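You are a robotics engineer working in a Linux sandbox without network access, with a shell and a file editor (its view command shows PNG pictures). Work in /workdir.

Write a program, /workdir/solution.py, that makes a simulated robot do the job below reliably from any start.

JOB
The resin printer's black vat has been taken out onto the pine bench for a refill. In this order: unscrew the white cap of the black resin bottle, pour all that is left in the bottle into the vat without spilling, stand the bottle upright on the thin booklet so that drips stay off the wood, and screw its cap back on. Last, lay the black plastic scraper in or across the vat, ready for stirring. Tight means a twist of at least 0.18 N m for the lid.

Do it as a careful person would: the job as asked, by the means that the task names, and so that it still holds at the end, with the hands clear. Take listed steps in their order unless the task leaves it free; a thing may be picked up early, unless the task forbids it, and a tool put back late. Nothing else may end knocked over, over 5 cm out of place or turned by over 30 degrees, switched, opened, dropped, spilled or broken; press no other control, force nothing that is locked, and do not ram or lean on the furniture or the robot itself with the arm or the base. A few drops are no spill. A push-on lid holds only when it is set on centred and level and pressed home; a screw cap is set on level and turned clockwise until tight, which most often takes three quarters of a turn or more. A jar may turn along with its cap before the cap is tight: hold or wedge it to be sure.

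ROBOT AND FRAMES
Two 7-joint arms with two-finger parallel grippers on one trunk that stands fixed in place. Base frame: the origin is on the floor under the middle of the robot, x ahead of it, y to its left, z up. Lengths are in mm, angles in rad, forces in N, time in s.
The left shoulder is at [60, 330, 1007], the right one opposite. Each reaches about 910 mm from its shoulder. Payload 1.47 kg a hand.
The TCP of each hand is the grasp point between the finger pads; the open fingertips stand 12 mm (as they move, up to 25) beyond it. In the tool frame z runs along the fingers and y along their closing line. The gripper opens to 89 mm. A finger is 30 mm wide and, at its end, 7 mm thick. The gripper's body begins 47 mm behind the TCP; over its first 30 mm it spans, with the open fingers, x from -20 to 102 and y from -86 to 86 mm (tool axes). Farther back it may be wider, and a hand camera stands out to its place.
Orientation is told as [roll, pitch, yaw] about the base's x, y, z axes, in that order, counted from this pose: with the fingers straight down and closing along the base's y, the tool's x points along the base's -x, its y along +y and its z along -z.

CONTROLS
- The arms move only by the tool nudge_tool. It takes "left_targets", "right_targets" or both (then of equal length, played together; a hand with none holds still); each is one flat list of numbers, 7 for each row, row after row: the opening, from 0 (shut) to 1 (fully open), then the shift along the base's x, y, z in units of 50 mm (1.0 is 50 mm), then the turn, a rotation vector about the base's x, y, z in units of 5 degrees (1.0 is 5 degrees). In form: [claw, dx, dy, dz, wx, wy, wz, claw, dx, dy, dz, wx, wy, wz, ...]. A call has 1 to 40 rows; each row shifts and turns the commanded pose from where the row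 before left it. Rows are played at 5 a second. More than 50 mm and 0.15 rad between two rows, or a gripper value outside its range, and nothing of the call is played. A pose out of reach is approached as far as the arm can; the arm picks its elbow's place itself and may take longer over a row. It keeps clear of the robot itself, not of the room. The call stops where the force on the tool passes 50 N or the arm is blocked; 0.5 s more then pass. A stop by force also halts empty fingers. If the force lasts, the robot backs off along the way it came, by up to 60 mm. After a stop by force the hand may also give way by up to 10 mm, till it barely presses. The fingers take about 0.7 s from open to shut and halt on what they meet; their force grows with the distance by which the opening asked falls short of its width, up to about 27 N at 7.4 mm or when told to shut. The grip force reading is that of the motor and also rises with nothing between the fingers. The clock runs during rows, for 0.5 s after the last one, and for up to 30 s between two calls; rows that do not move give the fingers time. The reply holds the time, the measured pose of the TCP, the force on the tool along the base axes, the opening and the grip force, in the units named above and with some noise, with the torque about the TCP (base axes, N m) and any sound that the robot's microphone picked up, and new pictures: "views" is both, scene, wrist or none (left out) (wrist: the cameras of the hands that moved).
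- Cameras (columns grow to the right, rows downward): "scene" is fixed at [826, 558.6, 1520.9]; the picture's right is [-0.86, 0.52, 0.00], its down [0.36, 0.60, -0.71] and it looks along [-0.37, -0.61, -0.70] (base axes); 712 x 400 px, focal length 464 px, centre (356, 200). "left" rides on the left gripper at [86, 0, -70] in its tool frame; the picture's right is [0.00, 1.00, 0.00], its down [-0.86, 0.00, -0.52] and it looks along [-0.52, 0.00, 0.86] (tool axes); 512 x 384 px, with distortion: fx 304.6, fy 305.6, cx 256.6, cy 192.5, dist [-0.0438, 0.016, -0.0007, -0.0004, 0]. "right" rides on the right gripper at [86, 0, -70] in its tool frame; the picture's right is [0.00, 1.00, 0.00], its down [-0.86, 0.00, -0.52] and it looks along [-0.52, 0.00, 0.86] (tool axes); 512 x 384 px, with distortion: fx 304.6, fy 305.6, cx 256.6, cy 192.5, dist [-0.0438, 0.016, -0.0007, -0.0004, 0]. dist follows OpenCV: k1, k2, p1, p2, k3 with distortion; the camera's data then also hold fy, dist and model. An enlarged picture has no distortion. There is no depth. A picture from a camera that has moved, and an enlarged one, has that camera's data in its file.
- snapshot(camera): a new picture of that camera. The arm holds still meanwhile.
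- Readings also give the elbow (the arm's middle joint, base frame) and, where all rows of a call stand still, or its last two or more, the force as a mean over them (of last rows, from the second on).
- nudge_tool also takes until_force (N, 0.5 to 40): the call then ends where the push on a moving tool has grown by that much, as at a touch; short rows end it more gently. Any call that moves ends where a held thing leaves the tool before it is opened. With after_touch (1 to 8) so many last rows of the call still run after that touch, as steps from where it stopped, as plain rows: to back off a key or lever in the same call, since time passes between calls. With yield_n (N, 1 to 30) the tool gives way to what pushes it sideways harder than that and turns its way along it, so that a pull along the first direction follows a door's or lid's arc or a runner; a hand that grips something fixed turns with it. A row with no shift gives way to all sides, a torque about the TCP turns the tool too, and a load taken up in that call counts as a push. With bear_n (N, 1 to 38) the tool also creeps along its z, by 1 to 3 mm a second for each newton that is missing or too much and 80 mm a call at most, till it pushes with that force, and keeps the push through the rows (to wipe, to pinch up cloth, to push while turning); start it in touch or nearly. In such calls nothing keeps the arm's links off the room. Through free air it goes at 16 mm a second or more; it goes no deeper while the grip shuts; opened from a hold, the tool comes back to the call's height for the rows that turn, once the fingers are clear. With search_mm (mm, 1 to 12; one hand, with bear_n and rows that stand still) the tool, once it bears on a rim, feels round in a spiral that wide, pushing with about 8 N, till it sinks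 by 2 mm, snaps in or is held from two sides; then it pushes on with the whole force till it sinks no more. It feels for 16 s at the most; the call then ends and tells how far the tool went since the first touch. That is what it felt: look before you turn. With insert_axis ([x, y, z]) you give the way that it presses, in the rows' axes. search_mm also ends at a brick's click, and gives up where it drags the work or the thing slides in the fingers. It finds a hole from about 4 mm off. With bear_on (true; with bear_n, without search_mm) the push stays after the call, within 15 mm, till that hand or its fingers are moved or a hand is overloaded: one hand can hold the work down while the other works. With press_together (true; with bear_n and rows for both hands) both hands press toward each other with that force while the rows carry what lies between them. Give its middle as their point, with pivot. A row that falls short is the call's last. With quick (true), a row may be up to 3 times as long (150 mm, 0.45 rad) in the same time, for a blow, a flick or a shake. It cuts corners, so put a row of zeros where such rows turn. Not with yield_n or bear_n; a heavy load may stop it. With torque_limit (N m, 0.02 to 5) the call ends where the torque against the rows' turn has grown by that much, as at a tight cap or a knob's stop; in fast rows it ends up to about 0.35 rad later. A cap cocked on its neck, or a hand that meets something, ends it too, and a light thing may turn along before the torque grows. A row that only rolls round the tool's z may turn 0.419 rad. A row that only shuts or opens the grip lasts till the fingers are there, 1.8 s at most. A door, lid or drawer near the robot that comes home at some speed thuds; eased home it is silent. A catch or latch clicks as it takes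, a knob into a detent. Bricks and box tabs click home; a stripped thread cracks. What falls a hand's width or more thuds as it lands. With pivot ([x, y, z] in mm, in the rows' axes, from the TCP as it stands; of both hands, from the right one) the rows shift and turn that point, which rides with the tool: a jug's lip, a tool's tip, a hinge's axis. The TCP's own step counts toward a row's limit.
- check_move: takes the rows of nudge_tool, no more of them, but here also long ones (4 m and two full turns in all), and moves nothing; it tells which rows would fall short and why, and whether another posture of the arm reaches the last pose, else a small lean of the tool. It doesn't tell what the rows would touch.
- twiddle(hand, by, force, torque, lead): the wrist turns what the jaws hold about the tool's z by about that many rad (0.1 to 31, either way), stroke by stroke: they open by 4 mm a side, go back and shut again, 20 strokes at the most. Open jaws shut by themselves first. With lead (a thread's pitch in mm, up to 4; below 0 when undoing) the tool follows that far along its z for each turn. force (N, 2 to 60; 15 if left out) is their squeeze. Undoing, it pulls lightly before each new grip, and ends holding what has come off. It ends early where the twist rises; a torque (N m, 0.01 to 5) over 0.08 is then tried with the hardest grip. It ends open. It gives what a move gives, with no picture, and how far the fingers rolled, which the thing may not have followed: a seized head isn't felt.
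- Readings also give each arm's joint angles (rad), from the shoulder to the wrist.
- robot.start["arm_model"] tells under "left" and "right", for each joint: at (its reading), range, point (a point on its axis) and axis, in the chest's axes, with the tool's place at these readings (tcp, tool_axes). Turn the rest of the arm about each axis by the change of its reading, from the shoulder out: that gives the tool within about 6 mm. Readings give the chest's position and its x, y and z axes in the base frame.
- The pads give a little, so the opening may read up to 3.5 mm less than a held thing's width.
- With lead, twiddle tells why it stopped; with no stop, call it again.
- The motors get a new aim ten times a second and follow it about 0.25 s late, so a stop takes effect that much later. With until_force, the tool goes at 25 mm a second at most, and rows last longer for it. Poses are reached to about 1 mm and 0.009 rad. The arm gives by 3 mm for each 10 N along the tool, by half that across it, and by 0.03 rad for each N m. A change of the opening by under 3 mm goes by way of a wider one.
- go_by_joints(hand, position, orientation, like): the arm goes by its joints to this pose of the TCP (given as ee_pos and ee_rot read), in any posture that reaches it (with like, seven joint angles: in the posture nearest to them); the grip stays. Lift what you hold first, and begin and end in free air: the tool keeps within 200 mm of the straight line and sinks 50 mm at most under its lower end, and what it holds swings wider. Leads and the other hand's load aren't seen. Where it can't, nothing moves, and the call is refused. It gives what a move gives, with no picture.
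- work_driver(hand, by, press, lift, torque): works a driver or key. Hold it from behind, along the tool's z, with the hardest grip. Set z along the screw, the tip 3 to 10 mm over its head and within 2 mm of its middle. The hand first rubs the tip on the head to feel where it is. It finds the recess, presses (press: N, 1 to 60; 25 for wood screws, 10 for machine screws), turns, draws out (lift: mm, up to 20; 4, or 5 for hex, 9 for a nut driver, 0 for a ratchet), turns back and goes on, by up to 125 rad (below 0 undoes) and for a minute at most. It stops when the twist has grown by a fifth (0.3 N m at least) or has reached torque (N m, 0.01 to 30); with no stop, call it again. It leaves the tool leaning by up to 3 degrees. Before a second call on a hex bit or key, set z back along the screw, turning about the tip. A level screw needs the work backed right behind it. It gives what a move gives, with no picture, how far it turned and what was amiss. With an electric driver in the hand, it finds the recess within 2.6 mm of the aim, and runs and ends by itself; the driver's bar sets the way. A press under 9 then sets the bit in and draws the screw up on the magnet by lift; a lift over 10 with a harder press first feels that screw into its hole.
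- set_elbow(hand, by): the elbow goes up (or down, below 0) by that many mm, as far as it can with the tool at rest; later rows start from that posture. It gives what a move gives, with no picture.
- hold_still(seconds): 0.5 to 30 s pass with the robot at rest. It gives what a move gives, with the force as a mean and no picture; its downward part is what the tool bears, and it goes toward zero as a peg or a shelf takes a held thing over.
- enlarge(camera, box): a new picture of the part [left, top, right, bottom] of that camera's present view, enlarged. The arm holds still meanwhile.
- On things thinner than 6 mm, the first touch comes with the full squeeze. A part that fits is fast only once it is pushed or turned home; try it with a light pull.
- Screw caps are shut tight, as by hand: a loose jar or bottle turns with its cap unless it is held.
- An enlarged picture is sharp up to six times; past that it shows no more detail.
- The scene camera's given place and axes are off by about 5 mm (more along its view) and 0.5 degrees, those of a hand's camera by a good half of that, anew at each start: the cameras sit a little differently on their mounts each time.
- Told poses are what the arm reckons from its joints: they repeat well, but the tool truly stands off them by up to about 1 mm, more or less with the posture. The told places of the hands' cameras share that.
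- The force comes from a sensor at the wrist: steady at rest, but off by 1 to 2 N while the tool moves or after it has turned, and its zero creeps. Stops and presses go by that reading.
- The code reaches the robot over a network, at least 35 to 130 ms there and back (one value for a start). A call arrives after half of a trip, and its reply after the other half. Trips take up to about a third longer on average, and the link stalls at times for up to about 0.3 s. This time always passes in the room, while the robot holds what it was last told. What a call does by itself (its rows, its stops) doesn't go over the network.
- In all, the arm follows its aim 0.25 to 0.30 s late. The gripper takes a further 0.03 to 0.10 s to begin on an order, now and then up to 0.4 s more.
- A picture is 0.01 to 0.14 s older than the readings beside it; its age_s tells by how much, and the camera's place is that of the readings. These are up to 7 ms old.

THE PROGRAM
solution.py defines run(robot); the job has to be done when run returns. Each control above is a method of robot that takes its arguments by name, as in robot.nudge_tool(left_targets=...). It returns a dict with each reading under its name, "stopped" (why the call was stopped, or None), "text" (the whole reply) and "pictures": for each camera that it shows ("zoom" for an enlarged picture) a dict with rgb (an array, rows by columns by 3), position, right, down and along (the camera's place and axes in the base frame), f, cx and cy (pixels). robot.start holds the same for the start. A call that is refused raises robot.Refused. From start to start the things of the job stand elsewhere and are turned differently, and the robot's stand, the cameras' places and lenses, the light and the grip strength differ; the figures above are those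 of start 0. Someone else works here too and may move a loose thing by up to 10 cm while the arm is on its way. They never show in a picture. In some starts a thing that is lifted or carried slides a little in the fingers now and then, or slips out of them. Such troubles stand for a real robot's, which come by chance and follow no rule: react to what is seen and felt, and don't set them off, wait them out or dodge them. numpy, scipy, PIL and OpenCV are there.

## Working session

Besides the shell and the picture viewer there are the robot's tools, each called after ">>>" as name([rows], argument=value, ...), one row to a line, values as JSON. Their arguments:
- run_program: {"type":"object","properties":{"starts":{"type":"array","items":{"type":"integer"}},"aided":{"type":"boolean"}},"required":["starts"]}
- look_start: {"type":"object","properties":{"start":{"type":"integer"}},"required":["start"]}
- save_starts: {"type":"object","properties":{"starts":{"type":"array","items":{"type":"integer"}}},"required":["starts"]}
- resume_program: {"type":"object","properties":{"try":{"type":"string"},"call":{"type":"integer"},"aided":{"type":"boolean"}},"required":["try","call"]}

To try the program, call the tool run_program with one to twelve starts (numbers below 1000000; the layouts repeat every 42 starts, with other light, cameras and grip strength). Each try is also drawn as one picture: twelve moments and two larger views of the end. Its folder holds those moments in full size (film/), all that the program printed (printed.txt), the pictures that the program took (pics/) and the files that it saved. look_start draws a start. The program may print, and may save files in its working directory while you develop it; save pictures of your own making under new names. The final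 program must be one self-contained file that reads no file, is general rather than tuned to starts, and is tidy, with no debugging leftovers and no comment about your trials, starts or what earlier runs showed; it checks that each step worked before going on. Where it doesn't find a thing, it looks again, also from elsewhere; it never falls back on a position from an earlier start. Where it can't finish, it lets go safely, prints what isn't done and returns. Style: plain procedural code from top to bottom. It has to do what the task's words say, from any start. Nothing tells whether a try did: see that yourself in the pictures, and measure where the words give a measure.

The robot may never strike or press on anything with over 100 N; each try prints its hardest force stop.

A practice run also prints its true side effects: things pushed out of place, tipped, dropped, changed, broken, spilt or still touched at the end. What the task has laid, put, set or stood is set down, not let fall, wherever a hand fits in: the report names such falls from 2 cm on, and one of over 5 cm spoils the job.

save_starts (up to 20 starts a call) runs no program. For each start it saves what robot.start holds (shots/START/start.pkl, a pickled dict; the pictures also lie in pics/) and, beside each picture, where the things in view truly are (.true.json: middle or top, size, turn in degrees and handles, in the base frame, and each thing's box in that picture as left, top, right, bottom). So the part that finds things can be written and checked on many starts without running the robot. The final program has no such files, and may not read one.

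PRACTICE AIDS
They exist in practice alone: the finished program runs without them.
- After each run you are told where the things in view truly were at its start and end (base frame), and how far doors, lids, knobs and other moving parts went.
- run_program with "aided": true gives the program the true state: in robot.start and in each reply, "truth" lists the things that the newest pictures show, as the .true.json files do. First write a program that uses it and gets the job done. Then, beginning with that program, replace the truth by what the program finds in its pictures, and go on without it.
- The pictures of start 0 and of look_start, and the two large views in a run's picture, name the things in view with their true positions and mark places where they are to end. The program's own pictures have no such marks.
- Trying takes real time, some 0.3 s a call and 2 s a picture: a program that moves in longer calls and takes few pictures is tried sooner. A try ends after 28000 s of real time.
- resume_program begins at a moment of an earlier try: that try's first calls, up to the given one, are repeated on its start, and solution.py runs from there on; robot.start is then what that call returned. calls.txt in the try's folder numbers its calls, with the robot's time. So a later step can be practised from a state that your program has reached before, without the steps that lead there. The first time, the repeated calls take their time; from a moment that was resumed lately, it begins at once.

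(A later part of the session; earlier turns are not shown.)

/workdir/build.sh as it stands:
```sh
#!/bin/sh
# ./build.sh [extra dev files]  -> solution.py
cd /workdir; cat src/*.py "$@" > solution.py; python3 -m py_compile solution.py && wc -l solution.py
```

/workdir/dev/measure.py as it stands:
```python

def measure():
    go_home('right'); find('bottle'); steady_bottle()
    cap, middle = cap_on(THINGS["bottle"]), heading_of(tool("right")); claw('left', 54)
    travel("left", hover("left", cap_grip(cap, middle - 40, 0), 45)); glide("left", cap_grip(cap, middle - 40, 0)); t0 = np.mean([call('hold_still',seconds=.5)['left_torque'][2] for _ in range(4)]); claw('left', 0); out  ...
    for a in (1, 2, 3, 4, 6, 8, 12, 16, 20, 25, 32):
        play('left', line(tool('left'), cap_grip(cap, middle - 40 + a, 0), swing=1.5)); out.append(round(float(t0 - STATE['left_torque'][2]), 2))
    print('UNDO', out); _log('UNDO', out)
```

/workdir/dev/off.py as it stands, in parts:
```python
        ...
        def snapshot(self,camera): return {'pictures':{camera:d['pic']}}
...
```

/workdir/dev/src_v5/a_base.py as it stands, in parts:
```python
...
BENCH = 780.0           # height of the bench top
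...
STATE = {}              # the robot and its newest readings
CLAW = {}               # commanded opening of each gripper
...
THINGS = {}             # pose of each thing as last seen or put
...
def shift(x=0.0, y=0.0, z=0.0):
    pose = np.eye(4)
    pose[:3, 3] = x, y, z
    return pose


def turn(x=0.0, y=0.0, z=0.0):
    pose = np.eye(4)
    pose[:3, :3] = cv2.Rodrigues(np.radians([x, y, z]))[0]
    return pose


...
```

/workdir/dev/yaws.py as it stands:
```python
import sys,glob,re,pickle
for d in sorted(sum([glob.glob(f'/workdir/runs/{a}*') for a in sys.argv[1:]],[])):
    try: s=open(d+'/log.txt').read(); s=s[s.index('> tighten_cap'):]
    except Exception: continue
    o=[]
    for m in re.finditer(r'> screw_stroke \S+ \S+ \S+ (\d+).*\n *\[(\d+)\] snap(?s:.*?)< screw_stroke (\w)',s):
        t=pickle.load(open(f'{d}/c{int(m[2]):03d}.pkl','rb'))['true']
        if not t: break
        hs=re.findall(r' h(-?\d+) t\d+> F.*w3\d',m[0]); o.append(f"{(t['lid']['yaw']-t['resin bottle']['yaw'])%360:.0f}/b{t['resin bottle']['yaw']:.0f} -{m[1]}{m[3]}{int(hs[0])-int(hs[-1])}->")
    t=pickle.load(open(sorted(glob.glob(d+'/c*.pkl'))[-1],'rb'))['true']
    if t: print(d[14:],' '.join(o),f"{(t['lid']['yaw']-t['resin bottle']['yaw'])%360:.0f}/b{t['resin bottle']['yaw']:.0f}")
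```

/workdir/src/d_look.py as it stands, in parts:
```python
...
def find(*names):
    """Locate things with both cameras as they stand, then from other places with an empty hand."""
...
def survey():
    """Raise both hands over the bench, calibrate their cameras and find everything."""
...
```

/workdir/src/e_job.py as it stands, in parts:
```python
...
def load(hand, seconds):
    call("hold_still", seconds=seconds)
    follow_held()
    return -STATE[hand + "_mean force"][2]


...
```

```bash
cd /workdir && grep "booklet" runs/039_start90/log.txt | sed 's/  */ /g' | cut -c1-110 | head -24; python3 dev/yaws.py 039; grep "True bottle" runs/039_start90/log.txt | sed 's/  */ /g' | cut -c15-30 | tr '\n' ' '
# test 2: measure the cap's tightness at the end of the unaided try 87 by undoing it
cat > /tmp/x.py <<'E'

def run(robot):
    STATE.update(robot.start, robot=robot); STATE.setdefault('arm_model', MODEL); CLAW.update(left=1.0, right=1.0)
    real = find; globals()['find'] = lambda *n: None
    survey(); globals()['find'] = real
    t = {x['name']: x for x in robot.snapshot(camera='right')['truth']}
    THINGS['booklet'] = shift(*t['booklet']['centre'][:2], BENCH) @ turn(z=t['booklet']['yaw']); THINGS.pop('scraper', None)
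    measure()
E
python3 - <<'E'
import pickle,glob
d=pickle.load(open(sorted(glob.glob('/workdir/runs/038_start90/c*.pkl'))[3],'rb'))
import numpy as np, json
open('/tmp/model.py','w').write('\nMODEL = '+json.dumps(d['STATE']['arm_model'],default=lambda a:a.tolist())+'\n')
E
./build.sh dev/hook.py /tmp/model.py dev/measure.py /tmp/x.py
```

```text
> stand_on_booklet
 > still_there booklet _ 9
 < True booklet <645,-148,780 h21 t0> ERR [-0.4 -1.2 0. ] -0.0 truetilt 0
 > still_there booklet _ 9
 < False booklet <676,-188,780 h21 t0> ERR [ 30.5 -40.7 0. ] 0.1 truetilt 0
 > find booklet
 > locate booklet _ 220
 < True booklet <640,-135,780 h21 t0> ERR [-5.4 12.5 0. ] -0.0 truetilt 0
 > still_there booklet _ 9
 < False booklet <640,-135,780 h21 t0> ERR [-5.4 12.5 0. ] -0.0 truetilt 0
 > still_there booklet _ 9
 < True booklet <639,-135,780 h21 t0> ERR [-5.6 12.2 0. ] 0.2 truetilt 0
 > locate booklet _
 < True booklet <645,-145,780 h21 t0> ERR [0.2 1.8 0. ] 0.4 truetilt 0
 > locate booklet _
 < True booklet <642,-147,780 h21 t0> ERR [0.7 0.1 0. ] 1.0 truetilt 0
 > locate booklet _
 < True booklet <641,-147,780 h21 t0> ERR [ 0.4 -0.1 0. ] 0.8 truetilt 0
039_start90 266/b129 -18F56-> 212/b127 -18F56-> 157/b126 -18F56-> 103/b124 -18F57-> 48/b122 -18T37-> 11/b122 -30T9-> 5/b119 -30T7-> 5/b112 -32F16-> 3/b98
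 <643,-134,784 h  <643,-134,784 h  <643,-134,784 h  <643,-134,784 h  <641,-134,784 h  <639,-134,784 h  <638,-134,784 h  <637,-134,784 h  <636,-133,784 h  <635,-134,784 h  <635,-134,784 h  <632,-134,784 h  <632,-134,784 h  <631,-134,784 h 1660 solution.py
```

>>> resume_program(try="037_start87", call=278, aided=true)

```text
start 87: the program crashed; ended at 474 s after 0 calls; force stops 0; side effects: none; picture: runs/040_start87/film.png
truly, at the start (base frame, mm): resin bottle middle [691.0, 78.0, 859.0], turned -94.0 degrees; resin vat middle [570.0, 0.0, 795.0], turned 90.0 degrees; booklet middle [595.0, -226.0, 782.0], turned -1.0 degrees; plastic scraper middle [763.0, -68.0, 786.0], turned -95.0 degrees; lid middle [691.0, 78.0, 933.0], turned -94.0 degrees
truly, at the end (base frame, mm): resin bottle middle [585.0, -226.0, 863.0], turned -153.0 degrees; resin vat middle [570.0, 0.0, 795.0], turned 90.0 degrees; booklet middle [592.0, -227.0, 782.0], turned -2.0 degrees; plastic scraper middle [569.0, -2.0, 793.0], turned -90.0 degrees; lid middle [585.0, -226.0, 938.0], turned -133.0 degrees; tile case front clasp middle [756.0, 443.0, 966.0], turned to -0.0 degrees (shut 0.0, open 60.0); wooden tile middle [712.0, 493.0, 938.0], turned -8.0 degrees; plywood card middle [687.0, 322.0, 806.0], turned 1.0 degrees; plywood card middle [690.0, 323.0, 802.0], turned 1.0 degrees; wooden tile middle [762.0, 486.0, 938.0], turned -8.0 degrees; clear tile case lid middle [765.0, 510.0, 973.0], turned -8.0 degrees; plywood card middle [690.0, 323.0, 798.0], turned -1.0 degrees; plywood card middle [690.0, 324.0, 794.0], turned 0.0 degrees; plywood card middle [687.0, 322.0, 790.0], turned -1.0 degrees; plywood card middle [688.0, 321.0, 786.0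], turned 0.0 degrees; plywood card middle [690.0, 322.0, 782.0], turned 1.0 degrees
truly, parts that move: wash and cure station door turns from 0 (shut) to 110 (open) degrees: 0 at the start, 0 to 0 on the way, 0 at the end; tile case front clasp turns from 0 (shut) to 60 (open) degrees: -0 at the start, -0 to -0 on the way, -0 at the end; wash and cure station mode dial turns from 0 (shut) to 70 (open) degrees: -0 at the start, -0 to -0 on the way, -0 at the end; wash and cure station start button slides from 0 (shut) to 3 (open) mm: -0 at the start, -0 to -0 on the way, -0 at the end; wash and cure station power switch turns from -7 (shut) to 7 (open) degrees: -7 at the start, -7 to -7 on the way, -7 at the end; resin printer print button slides from 0 (shut) to 3 (open) mm: -0 at the start, -0 to -0 on the way, -0 at the end
tion.py")["run"](Robot())
          ~~~~~~~~~~~~~~^^^^^^^^^^^^^^^
  File "<frozen runpy>", line 294, in run_path
  File "<frozen runpy>", line 98, in _run_module_code
  File "<frozen runpy>", line 88, in _run_code
  File "solution.py", line 1644, in <module>
    MODEL = {"left": {"at": [1.33867, -0.68696, -0.67841, 1.90922, -0.4187, 1.78163, -2.45306], "range": [[-3.05433, 3.05433], [-2.02458, 2.05949], [-3.05433, 3.05433], [-0.05236, 3.15905], [-3.05433, 3.05433], [-1.65806, 3.10669], [-3.05433, 3.05433]], "point": [[60.0, 330.0, 0.0], [60.0, 330.0, 0.0], [17.2, 510.8, 226.5], [56.6, 487.7, 252.5], [323.8, 308.6, 393.3], [323.8, 308.6, 393.3], [382.5, 260.3, 296.3]], "axis": [[0.0, 0.0, -1.0], [0.9732, 0.2301, 0.0], [0.1459, -0.6172, -0.7732], [0.6461, 0.6513, -0.398], [-0.7552, 0.6213, -0.209], [0.6354, 0.7722, -0.0004], [0.0004, 0.0002, 1.0]], "slides": [false, false, false, false, false, false, false], "tcp": [382.4, 260.3, 146.5], "tool_axes":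 [[-1.0, 0.0001, 0.0004], [0.0001, 1.0, -0.0002], [-0.0004, -0.0002, -1.0]]}, "right": {"at": [0.9636, -0.28623, -0.28728, 1.72543, -0.08168, 1.69018, -2.46563], "range": [[-3.05433, 3.05433], [-2.02458, 2.05949], [-3.05433, 3.05433], [-0.05236, 3.15905], [-3.05433, 3.05433], [-1.65806, 3.10669], [-3.05433, 3.05433]], "point": [[60.0, -330.0, 0.0], [60.0, -330.0, 0.0], [12.8, -397.9, 281.1], [52.6, -366.8, 295.3], [314.2, -164.2, 413.0], [314.2, -164.2, 413.0], [373.5, -116.6, 316.1]], "axis": [[0.0, 0.0, 1.0], [-0.8212, 0.5706, 0.0], [-0.1611, -0.2319, 0.9593], [-0.6325, 0.7704, 0.08], [0.7734, 0.6225, 0.1198], [-0.6269, 0.7791, -0.0009], [0.0011, -0.0003, -1.0]], "slides": [false, false, false, false, false, false, false], "tcp": [373.7, -116.6, 166.3], "tool_axes": [[-1.0, -0.0016, -0.0011], [-0.0016, 1.0, -0.0003], [0.0011, -0.0003, -1.0]]}}
                                                                                                                                                                                                                                                                                                                                                                                                                                                                                                                                                                                                                                   ^^^^^
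NameError: name 'false' is not defined. Did you mean: 'False'?
```

```bash
cd /workdir && sed -i 's/false/False/g' /tmp/model.py && ./build.sh dev/hook.py /tmp/model.py dev/measure.py /tmp/x.py && (cd /tmp && python3 /workdir/solution.py && echo loads)
```

```text
1660 solution.py
loads
```

>>> resume_program(try="037_start87", call=278, aided=true)

```text
start 87: the program crashed; ended at 479 s after 4 calls; force stops 0; side effects: none; picture: runs/041_start87/film.png
truly, at the start (base frame, mm): resin bottle middle [691.0, 78.0, 859.0], turned -94.0 degrees; resin vat middle [570.0, 0.0, 795.0], turned 90.0 degrees; booklet middle [595.0, -226.0, 782.0], turned -1.0 degrees; plastic scraper middle [763.0, -68.0, 786.0], turned -95.0 degrees; lid middle [691.0, 78.0, 933.0], turned -94.0 degrees
truly, at the end (base frame, mm): resin bottle middle [585.0, -226.0, 863.0], turned -153.0 degrees; resin vat middle [570.0, 0.0, 795.0], turned 90.0 degrees; booklet middle [592.0, -227.0, 782.0], turned -2.0 degrees; plastic scraper middle [569.0, -2.0, 793.0], turned -90.0 degrees; lid middle [585.0, -226.0, 938.0], turned -133.0 degrees; tile case front clasp middle [756.0, 443.0, 966.0], turned to -0.0 degrees (shut 0.0, open 60.0); wooden tile middle [712.0, 493.0, 938.0], turned -8.0 degrees; plywood card middle [687.0, 322.0, 806.0], turned 1.0 degrees; plywood card middle [690.0, 323.0, 802.0], turned 1.0 degrees; wooden tile middle [762.0, 486.0, 938.0], turned -8.0 degrees; clear tile case lid middle [765.0, 510.0, 973.0], turned -8.0 degrees; plywood card middle [690.0, 323.0, 798.0], turned -1.0 degrees; plywood card middle [690.0, 324.0, 794.0], turned 0.0 degrees; plywood card middle [687.0, 322.0, 790.0], turned -1.0 degrees; plywood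 card middle [688.0, 321.0, 786.0], turned 0.0 degrees; plywood card middle [690.0, 322.0, 782.0], turned 1.0 degrees
truly, parts that move: tile case front clasp turns from 0 (shut) to 60 (open) degrees: -0 at the start, -0 to -0 on the way, -0 at the end
Traceback (most recent call last):
  File "solution.py", line 1657, in run
    survey(); globals()['find'] = real
    ~~~~~~^^
  File "solution.py", line 778, in survey
    pictures = [STATE["robot"].start["pictures"][hand]]
                ~~~~~~~~~~~~~~~~~~~~~~~~~~~~~~~~^^^^^^
KeyError: 'right'
```

```bash
cd /workdir && sed -i "s/^    real = find;/    robot.start['pictures'] = {h: robot.snapshot(camera=h)['pictures'][h] for h in HANDS}\n    real = find;/" /tmp/x.py && ./build.sh dev/hook.py /tmp/model.py dev/measure.py /tmp/x.py
```

```text
1661 solution.py
```

>>> resume_program(try="037_start87", call=278, aided=true)

```text
start 87: the program crashed; ended at 540 s after 47 calls; force stops 0; side effects: resin bottle is still touched; picture: runs/042_start87/film.png
truly, at the start (base frame, mm): resin bottle middle [691.0, 78.0, 859.0], turned -94.0 degrees; resin vat middle [570.0, 0.0, 795.0], turned 90.0 degrees; booklet middle [595.0, -226.0, 782.0], turned -1.0 degrees; plastic scraper middle [763.0, -68.0, 786.0], turned -95.0 degrees; lid middle [691.0, 78.0, 933.0], turned -94.0 degrees
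truly, at the end (base frame, mm): resin bottle middle [691.0, 150.0, 861.0], turned -122.0 degrees; resin vat middle [570.0, 0.0, 795.0], turned 90.0 degrees; booklet middle [592.0, -227.0, 782.0], turned -2.0 degrees; plastic scraper middle [569.0, -2.0, 793.0], turned -90.0 degrees; lid middle [695.0, 153.0, 935.0], turned -102.0 degrees; plywood card middle [687.0, 322.0, 806.0], turned 1.0 degrees; plywood card middle [690.0, 323.0, 802.0], turned 1.0 degrees; plywood card middle [690.0, 323.0, 798.0], turned -1.0 degrees; plywood card middle [690.0, 324.0, 794.0], turned 0.0 degrees; plywood card middle [687.0, 322.0, 790.0], turned -1.0 degrees; plywood card middle [688.0, 321.0, 786.0], turned 0.0 degrees; plywood card middle [690.0, 322.0, 782.0], turned 1.0 degrees; wash and cure station mode dial middle [889.0, 100.0, 844.0], turned to -0.0 degrees (shut 0.0, open 70.0); wash and cure station start button middle [897.0, -55.0, 832.0], slid to -0.0 (shut 0.0, open 3.0); resin printer print button middle [900.0, 360.0, 830.0], slid to -0.0 (shut 0.0, open 3.0); tile case front clasp middle [756.0, 443.0, 966.0], turned to -0.0 degrees (shut 0.0, open 60.0)
truly, parts that move: tile case front clasp turns from 0 (shut) to 60 (open) degrees: -0 at the start, -0 to -0 on the way, -0 at the end; wash and cure station door turns from 0 (shut) to 110 (open) degrees: 0 at the start, 0 to 0 on the way, 0 at the end; wash and cure station mode dial turns from 0 (shut) to 70 (open) degrees: -0 at the start, -0 to -0 on the way, -0 at the end; wash and cure station power switch turns from -7 (shut) to 7 (open) degrees: -7 at the start, -7 to -7 on the way, -7 at the end; wash and cure station start button slides from 0 (shut) to 3 (open) mm: -0 at the start, -0 to -0 on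 the way, -0 at the end; resin printer print button slides from 0 (shut) to 3 (open) mm: -0 at the start, -0 to -0 on the way, -0 at the end
Traceback (most recent call last):
  File "solution.py", line 1661, in run
    measure()
    ~~~~~~~^^
  File "solution.py", line 1649, in measure
    travel("left", hover("left", cap_grip(cap, middle - 40, 0), 45)); glide("left", cap_grip(cap, middle - 40, 0)); t0 = np.mean([call('hold_still',seconds=.5)['left_torque'][2] for _ in range(4)]); claw('left', 0); out = []
    ~~~~~~^^^^^^^^^^^^^^^^^^^^^^^^^^^^^^^^^^^^^^^^^^^^^^^^^^^^^^^^^^
  File "solution.py", line 1624, in g
    try: r = f(*a, **k)
             ~^^^^^^^^^
  File "solution.py", line 591, in travel
    glide(hand, *way_to(hand, goal), stride=30)
                 ~~~~~~^^^^^^^^^^^^
  File "solution.py", line 586, in way_to
    raise Trouble(f"no clear way for the {hand} hand")
<run_path>.Trouble: no clear way for the left hand
```

```bash
cd /workdir && tail -42 runs/042_start87/log.txt | sed 's/ T\[[^]]*\]//; s/  */ /g; s/, /,/g; s/ nudg//' | grep -v "snap\|> look_at\|> still" | cut -c1-150; grep "bench_corner\|calibrate\|True vat" runs/042_start87/log.txt
```

```text
 [39] t534 r <694,151,898 h52 t77> F[0.0,-0.05,-0.4] w70.8 q[ 0.5 0.8 0.2 1.4 2.5 0.4 -2.8] 
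 < fit (<695,151,796 h5 t1>,0.66,0.48) 
 < fit (<697,151,796 h5 t2>,0.68,0.48) 
 < fit (<695,154,796 h5 t1>,0.67,0.45) 
 < fit (<695,149,791 h5 t1>,0.67,0.39) 
 < fit (<694,151,808 h5 t2>,0.67,0.18) 
 < fit (<695,149,791 h5 t1>,0.67,0.38) 
 < fit (<695,156,820 h5 t3>,0.69,0.16) 
 < fit (<694,148,751 h4 t2>,0.65,0.07) 
 < fit (<695,151,824 h5 t1>,0.61,0.06) 
 < fit (<696,150,745 h5 t2>,0.70,0.05) 
 < fit (<698,149,836 h5 t3>,0.51,0.07) 
 < fit (<696,150,742 h5 t5>,0.56,0.08) 
 < fit (<690,153,842 h5 t2>,0.40,0.11) 
 < fit (<698,152,737 h4 t5>,0.56,0.10) 
 < fit (<699,153,729 h5 t4>,0.60,0.08) 
 < 1 bottle <697,151,796 h5 t2> ERR [3. 2.1 0.9] truetilt 3 [-98.4 2.9 25.6]
[41] t535 r <692,152,894 h51 t75> F[-0.15,-0.1,-0.82] w70.8 q[ 0.5 0.8 0.2 1.4 2.5 0.4 -2.7] 
[42] t538 r <693,152,884 h51 t76> F[0.4,0.4,0.5] w70.8 q[ 0.5 0.9 0.2 1.4 2.5 0.4 -2.8] stopped in row 9 (right hand): the force on the tool changed b
 < fit (<692,152,783 h4 t0>,0.66,0.46) 
 < fit (<696,152,782 h4 t1>,0.68,0.47) 
 < fit (<692,153,783 h4 t1>,0.66,0.45) 
 < fit (<692,152,778 h4 t1>,0.67,0.40) 
 < fit (<694,149,797 h4 t3>,0.68,0.21) 
 < fit (<691,152,778 h4 t1>,0.66,0.42) 
 < fit (<694,155,806 h4 t2>,0.71,0.15) 
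 < fit (<687,148,739 h4 t1>,0.68,0.03) 
 < fit (<693,151,814 h4 t1>,0.56,0.06) 
 < fit (<692,150,733 h4 t1>,0.71,0.03) 
 < fit (<695,153,823 h4 t1>,0.51,0.07) 
 < fit (<692,149,728 h4 t3>,0.57,0.04) 
 < fit (<691,151,831 h4 t0>,0.39,0.07) 
 < fit (<693,152,723 h4 t4>,0.56,0.13) 
 < fit (<688,156,722 h4 t4>,0.59,0.12) 
< 2 bottle <696,152,782 h4 t1> ERR [3.5 2. 0.3] truetilt 4 [-98.2 4.7 26.9]
[44] t540 l <560,230,1160 h-15 t49> F[0.05,-0.28,0.04] w54.0 q[-0.1 -0.4 0.2 2.3 0.4 0.4 -0.4] 
> travel left <693,152,998 h11 t0>
 !! travel Trouble('no clear way for the left hand')
< calibrate True [-5.  -1.   3.2]
< calibrate True [0.7 2.7 0.1]
< find_bench_corner <504,-323,780 h0 t0> 
< True vat <570,-1,780 h89 t0> ERR [ 0.5 -1.4  0. ] -0.8 truetilt 0
```

```bash
cd /workdir && sed 's/ T\[[^]]*\]//; s/ q\[[^]]*\]//; s/  */ /g; s/, /,/g; s/ nudg//' runs/042_start87/log.txt | grep -B1 "calibrate\|bottle <" | grep -v "^--" | cut -c1-120 | head -44; echo; grep -h "calibrate True" runs/0[23][0-9]*/log.txt | sed 's/.*\[//; s/\]//' | awk '{x=$1<0?-$1:$1; if (x>4) n++; t++} END {print n+0, "of", t, "with |x|>4"}'
```

```text
 < fit (<559,-235,1163 h15 t49>,0.71,0.56) 
< calibrate True [-5. -1. 3.2]
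 < fit (<562,230,1161 h-15 t49>,0.80,0.54) 
< calibrate True [0.7 2.7 0.1]
 < fit (<586,-227,780 h-13 t0>,2.24,0.68) 
< True bottle <586,-227,780 h-13 t0> ERR [ 1.1 -0.6 -4. ] truetilt 0
 < fit (<601,-64,784 h-1 t0>,1.93,0.15) 
 < True bottle <585,-226,784 h1 t0> ERR [ 0.4 -0.5 0. ] truetilt 0
 < fit (<528,-90,784 h-2 t0>,0.50,0.26) 
 < True bottle <585,-226,784 h-4 t0> ERR [-0.2 0.4 0. ] truetilt 0
 < fit (<586,-225,784 h2 t0>,1.00,0.79) 
 < True bottle <586,-225,784 h2 t0> ERR [0.8 0.5 0. ] truetilt 0
 < fit (<585,-226,784 h-16 t0>,1.00,0.70) 
 < True bottle <585,-226,784 h-16 t0> ERR [0.3 0.1 0. ] truetilt 0
 < fit (<585,-226,784 h-24 t0>,0.95,0.72) 
 < True bottle <585,-226,784 h-24 t0> ERR [0.4 0.4 0. ] truetilt 0
 < fit (<586,-226,784 h-23 t0>,0.90,0.68) 
 < True bottle <586,-226,784 h-23 t0> ERR [1. 0.3 0. ] truetilt 0
 < fit (<586,-226,784 h-22 t0>,0.76,0.71) 
 < True bottle <586,-226,784 h-22 t0> ERR [1.2 0.4 0. ] truetilt 0
 < fit (<587,-229,727 h-22 t1>,0.63,0.08) 
 < 5 bottle <591,-223,785 h-22 t3> ERR [0.5 0.4 0.5] truetilt 0 [-85.6 0.5 21. ]
 < fit (<590,-220,748 h-22 t4>,0.73,0.06) 
 < 5 bottle <590,-225,796 h-22 t2> ERR [ 2.8 0.9 -4.6] truetilt 0 [-90.3 1.3 21.1]
 < fit (<591,-224,775 h-22 t8>,0.43,0.05) 
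 < 9 bottle <590,-223,823 h-22 t3> ERR [1.1 1.3 1.1] truetilt 0 [-98.7 -0.1 23.6]
 < fit (<600,-220,774 h-22 t8>,0.61,0.07) 
 < 2 bottle <592,-224,838 h-22 t4> ERR [2.9 0.6 0.9] truetilt 0 [-98.2 1.4 25. ]
 < fit (<695,156,773 h4 t5>,0.57,0.11) 
 < 1 bottle <695,152,837 h4 t1> ERR [2.5 1.2 0.3] truetilt 3 [-98.7 2. 24.5]
 < fit (<699,153,729 h5 t4>,0.60,0.08) 
 < 1 bottle <697,151,796 h5 t2> ERR [3. 2.1 0.9] truetilt 3 [-98.4 2.9 25.6]
 < fit (<688,156,722 h4 t4>,0.59,0.12) 
< 2 bottle <696,152,782 h4 t1> ERR [3.5 2. 0.3] truetilt 4 [-98.2 4.7 26.9]

2 of 126 with |x|>4
```

```bash
cd /workdir && python3 - <<'E'
import re,glob,numpy as np
R=[]
for f in sorted(glob.glob('/workdir/runs/0[23]*/log.txt')):
    s=open(f).read()
    for m in re.finditer(r'fit \(<\d+,(-?)\d+.*?>,(\S+),(\S+)\) *\n *< calibrate (\w+) \[(.*?)\]',s):
        tl=[int(x) for x in re.findall(r'< \d+ bottle <.*?> ERR .*? truetilt (\d+)',s[:s.find('> pour')])]
        R.append((float(m[3]),float(m[2]),f[14:-8],'R' if m[1] else 'L',m[4],m[5],np.median(tl) if tl else None))
R.sort(key=lambda r:r[:3])
for r in R[:12]: print(*r)
print(np.percentile([r[0] for r in R],[10,25,50,75,90]))
print([r for r in R if abs(float(r[5].split()[0]))>3.5])
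E
```

```text
0.76 0.84 035_start59 R True -2.2  1.1 -7.8 0.0
0.8 0.75 035_start69 R True 4.4 1.6 2.6 0.0
0.8 0.84 020_start16 L True  3.6  4.5 -3.7 None
0.81 0.71 029_start45 L True 3.3 0.6 3.4 0.0
0.81 0.82 024_start22 R True  2.6  3.4 -1.3 0.0
0.81 0.84 029_start44 R True  2.8  2.8 -4.6 0.0
0.82 0.75 035_start53 R True -3.2 -1.3 -2.  0.0
0.83 0.78 034_start33 L True  1.4  1.3 -2.5 1.0
0.83 0.79 020_start12 L True -0.2  3.4  2.5 None
0.83 0.8 035_start64 L True  1.8  0.6 -2.5 0.0
0.84 0.69 038_start78 R True -4.2  0.4  5.  0.0
0.84 0.74 024_start18 L True 2.1 2.4 5.2 0.0
[0.84 0.86 0.88 0.9  0.92]
[(0.8, 0.75, '035_start69', 'R', 'True', '4.4 1.6 2.6', np.float64(0.0)), (0.8, 0.84, '020_start16', 'L', 'True', ' 3.6  4.5 -3.7', None), (0.84, 0.69, '038_start78', 'R', 'True', '-4.2  0.4  5. ', np.float64(0.0)), (0.88, 0.67, '030_start66', 'R', 'True', ' 4.  -1.8  4.3', np.float64(0.0))]
```

```bash
cd /workdir && sed -i "s/^    robot.start\['pictures'\] =/    claw('left', 89); claw('right', 89); robot.start['pictures'] =/" /tmp/x.py && ./build.sh dev/hook.py /tmp/model.py dev/measure.py /tmp/x.py && cp /tmp/x.py dev/measure_unaided.py && cp /tmp/model.py dev/model.py
```

```text
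1661 solution.py
```

>>> resume_program(try="037_start87", call=278, aided=true)

```text
start 87: the program ran to its end; ended at 565 s after 65 calls; force stops 0; side effects: resin bottle is still touched; resin bottle/cap is still touched; picture: runs/043_start87/film.png
truly, at the start (base frame, mm): resin bottle middle [691.0, 78.0, 859.0], turned -94.0 degrees; resin vat middle [570.0, 0.0, 795.0], turned 90.0 degrees; booklet middle [595.0, -226.0, 782.0], turned -1.0 degrees; plastic scraper middle [763.0, -68.0, 786.0], turned -95.0 degrees; lid middle [691.0, 78.0, 933.0], turned -94.0 degrees
truly, at the end (base frame, mm): resin bottle middle [694.0, 151.0, 859.0], turned -126.0 degrees; resin vat middle [570.0, 0.0, 795.0], turned 90.0 degrees; booklet middle [592.0, -227.0, 782.0], turned -2.0 degrees; plastic scraper middle [569.0, -2.0, 793.0], turned -90.0 degrees; lid middle [694.0, 150.0, 934.0], turned -74.0 degrees; plywood card middle [687.0, 322.0, 806.0], turned 1.0 degrees; plywood card middle [690.0, 323.0, 802.0], turned 1.0 degrees; plywood card middle [690.0, 323.0, 798.0], turned -1.0 degrees; plywood card middle [687.0, 322.0, 790.0], turned -1.0 degrees; plywood card middle [690.0, 324.0, 794.0], turned 0.0 degrees; plywood card middle [688.0, 321.0, 786.0], turned 0.0 degrees; plywood card middle [690.0, 322.0, 782.0], turned 1.0 degrees; wash and cure station mode dial middle [889.0, 100.0, 844.0], turned to -0.0 degrees (shut 0.0, open 70.0); wash and cure station start button middle [897.0, -55.0, 832.0], slid to -0.0 (shut 0.0, open 3.0); resin printer print button middle [900.0, 360.0, 830.0], slid to -0.0 (shut 0.0, open 3.0); tile case front clasp middle [756.0, 443.0, 966.0], turned to -0.0 degrees (shut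 0.0, open 60.0)
truly, parts that move: tile case front clasp turns from 0 (shut) to 60 (open) degrees: -0 at the start, -0 to -0 on the way, -0 at the end; wash and cure station door turns from 0 (shut) to 110 (open) degrees: 0 at the start, 0 to 0 on the way, 0 at the end; wash and cure station mode dial turns from 0 (shut) to 70 (open) degrees: -0 at the start, -0 to -0 on the way, -0 at the end; wash and cure station power switch turns from -7 (shut) to 7 (open) degrees: -7 at the start, -7 to -7 on the way, -7 at the end; wash and cure station start button slides from 0 (shut) to 3 (open) mm: -0 at the start, -0 to -0 on the way, -0 at the end; resin printer print button slides from 0 (shut) to 3 (open) mm: -0 at the start, -0 to -0 on the way, -0 at the end
UNDO [0.25, 0.28, 0.28, 0.25, 0.25, 0.2, 0.15, 0.1, 0.05, 0.04, 0.05]
```

```bash
cd /workdir && ./build.sh && awk 'length>120' solution.py | head -3; grep -c "truth\|pickle\|_log" solution.py; cp solution.py dev/solution_v6.py
```

```text
1583 solution.py
0
```

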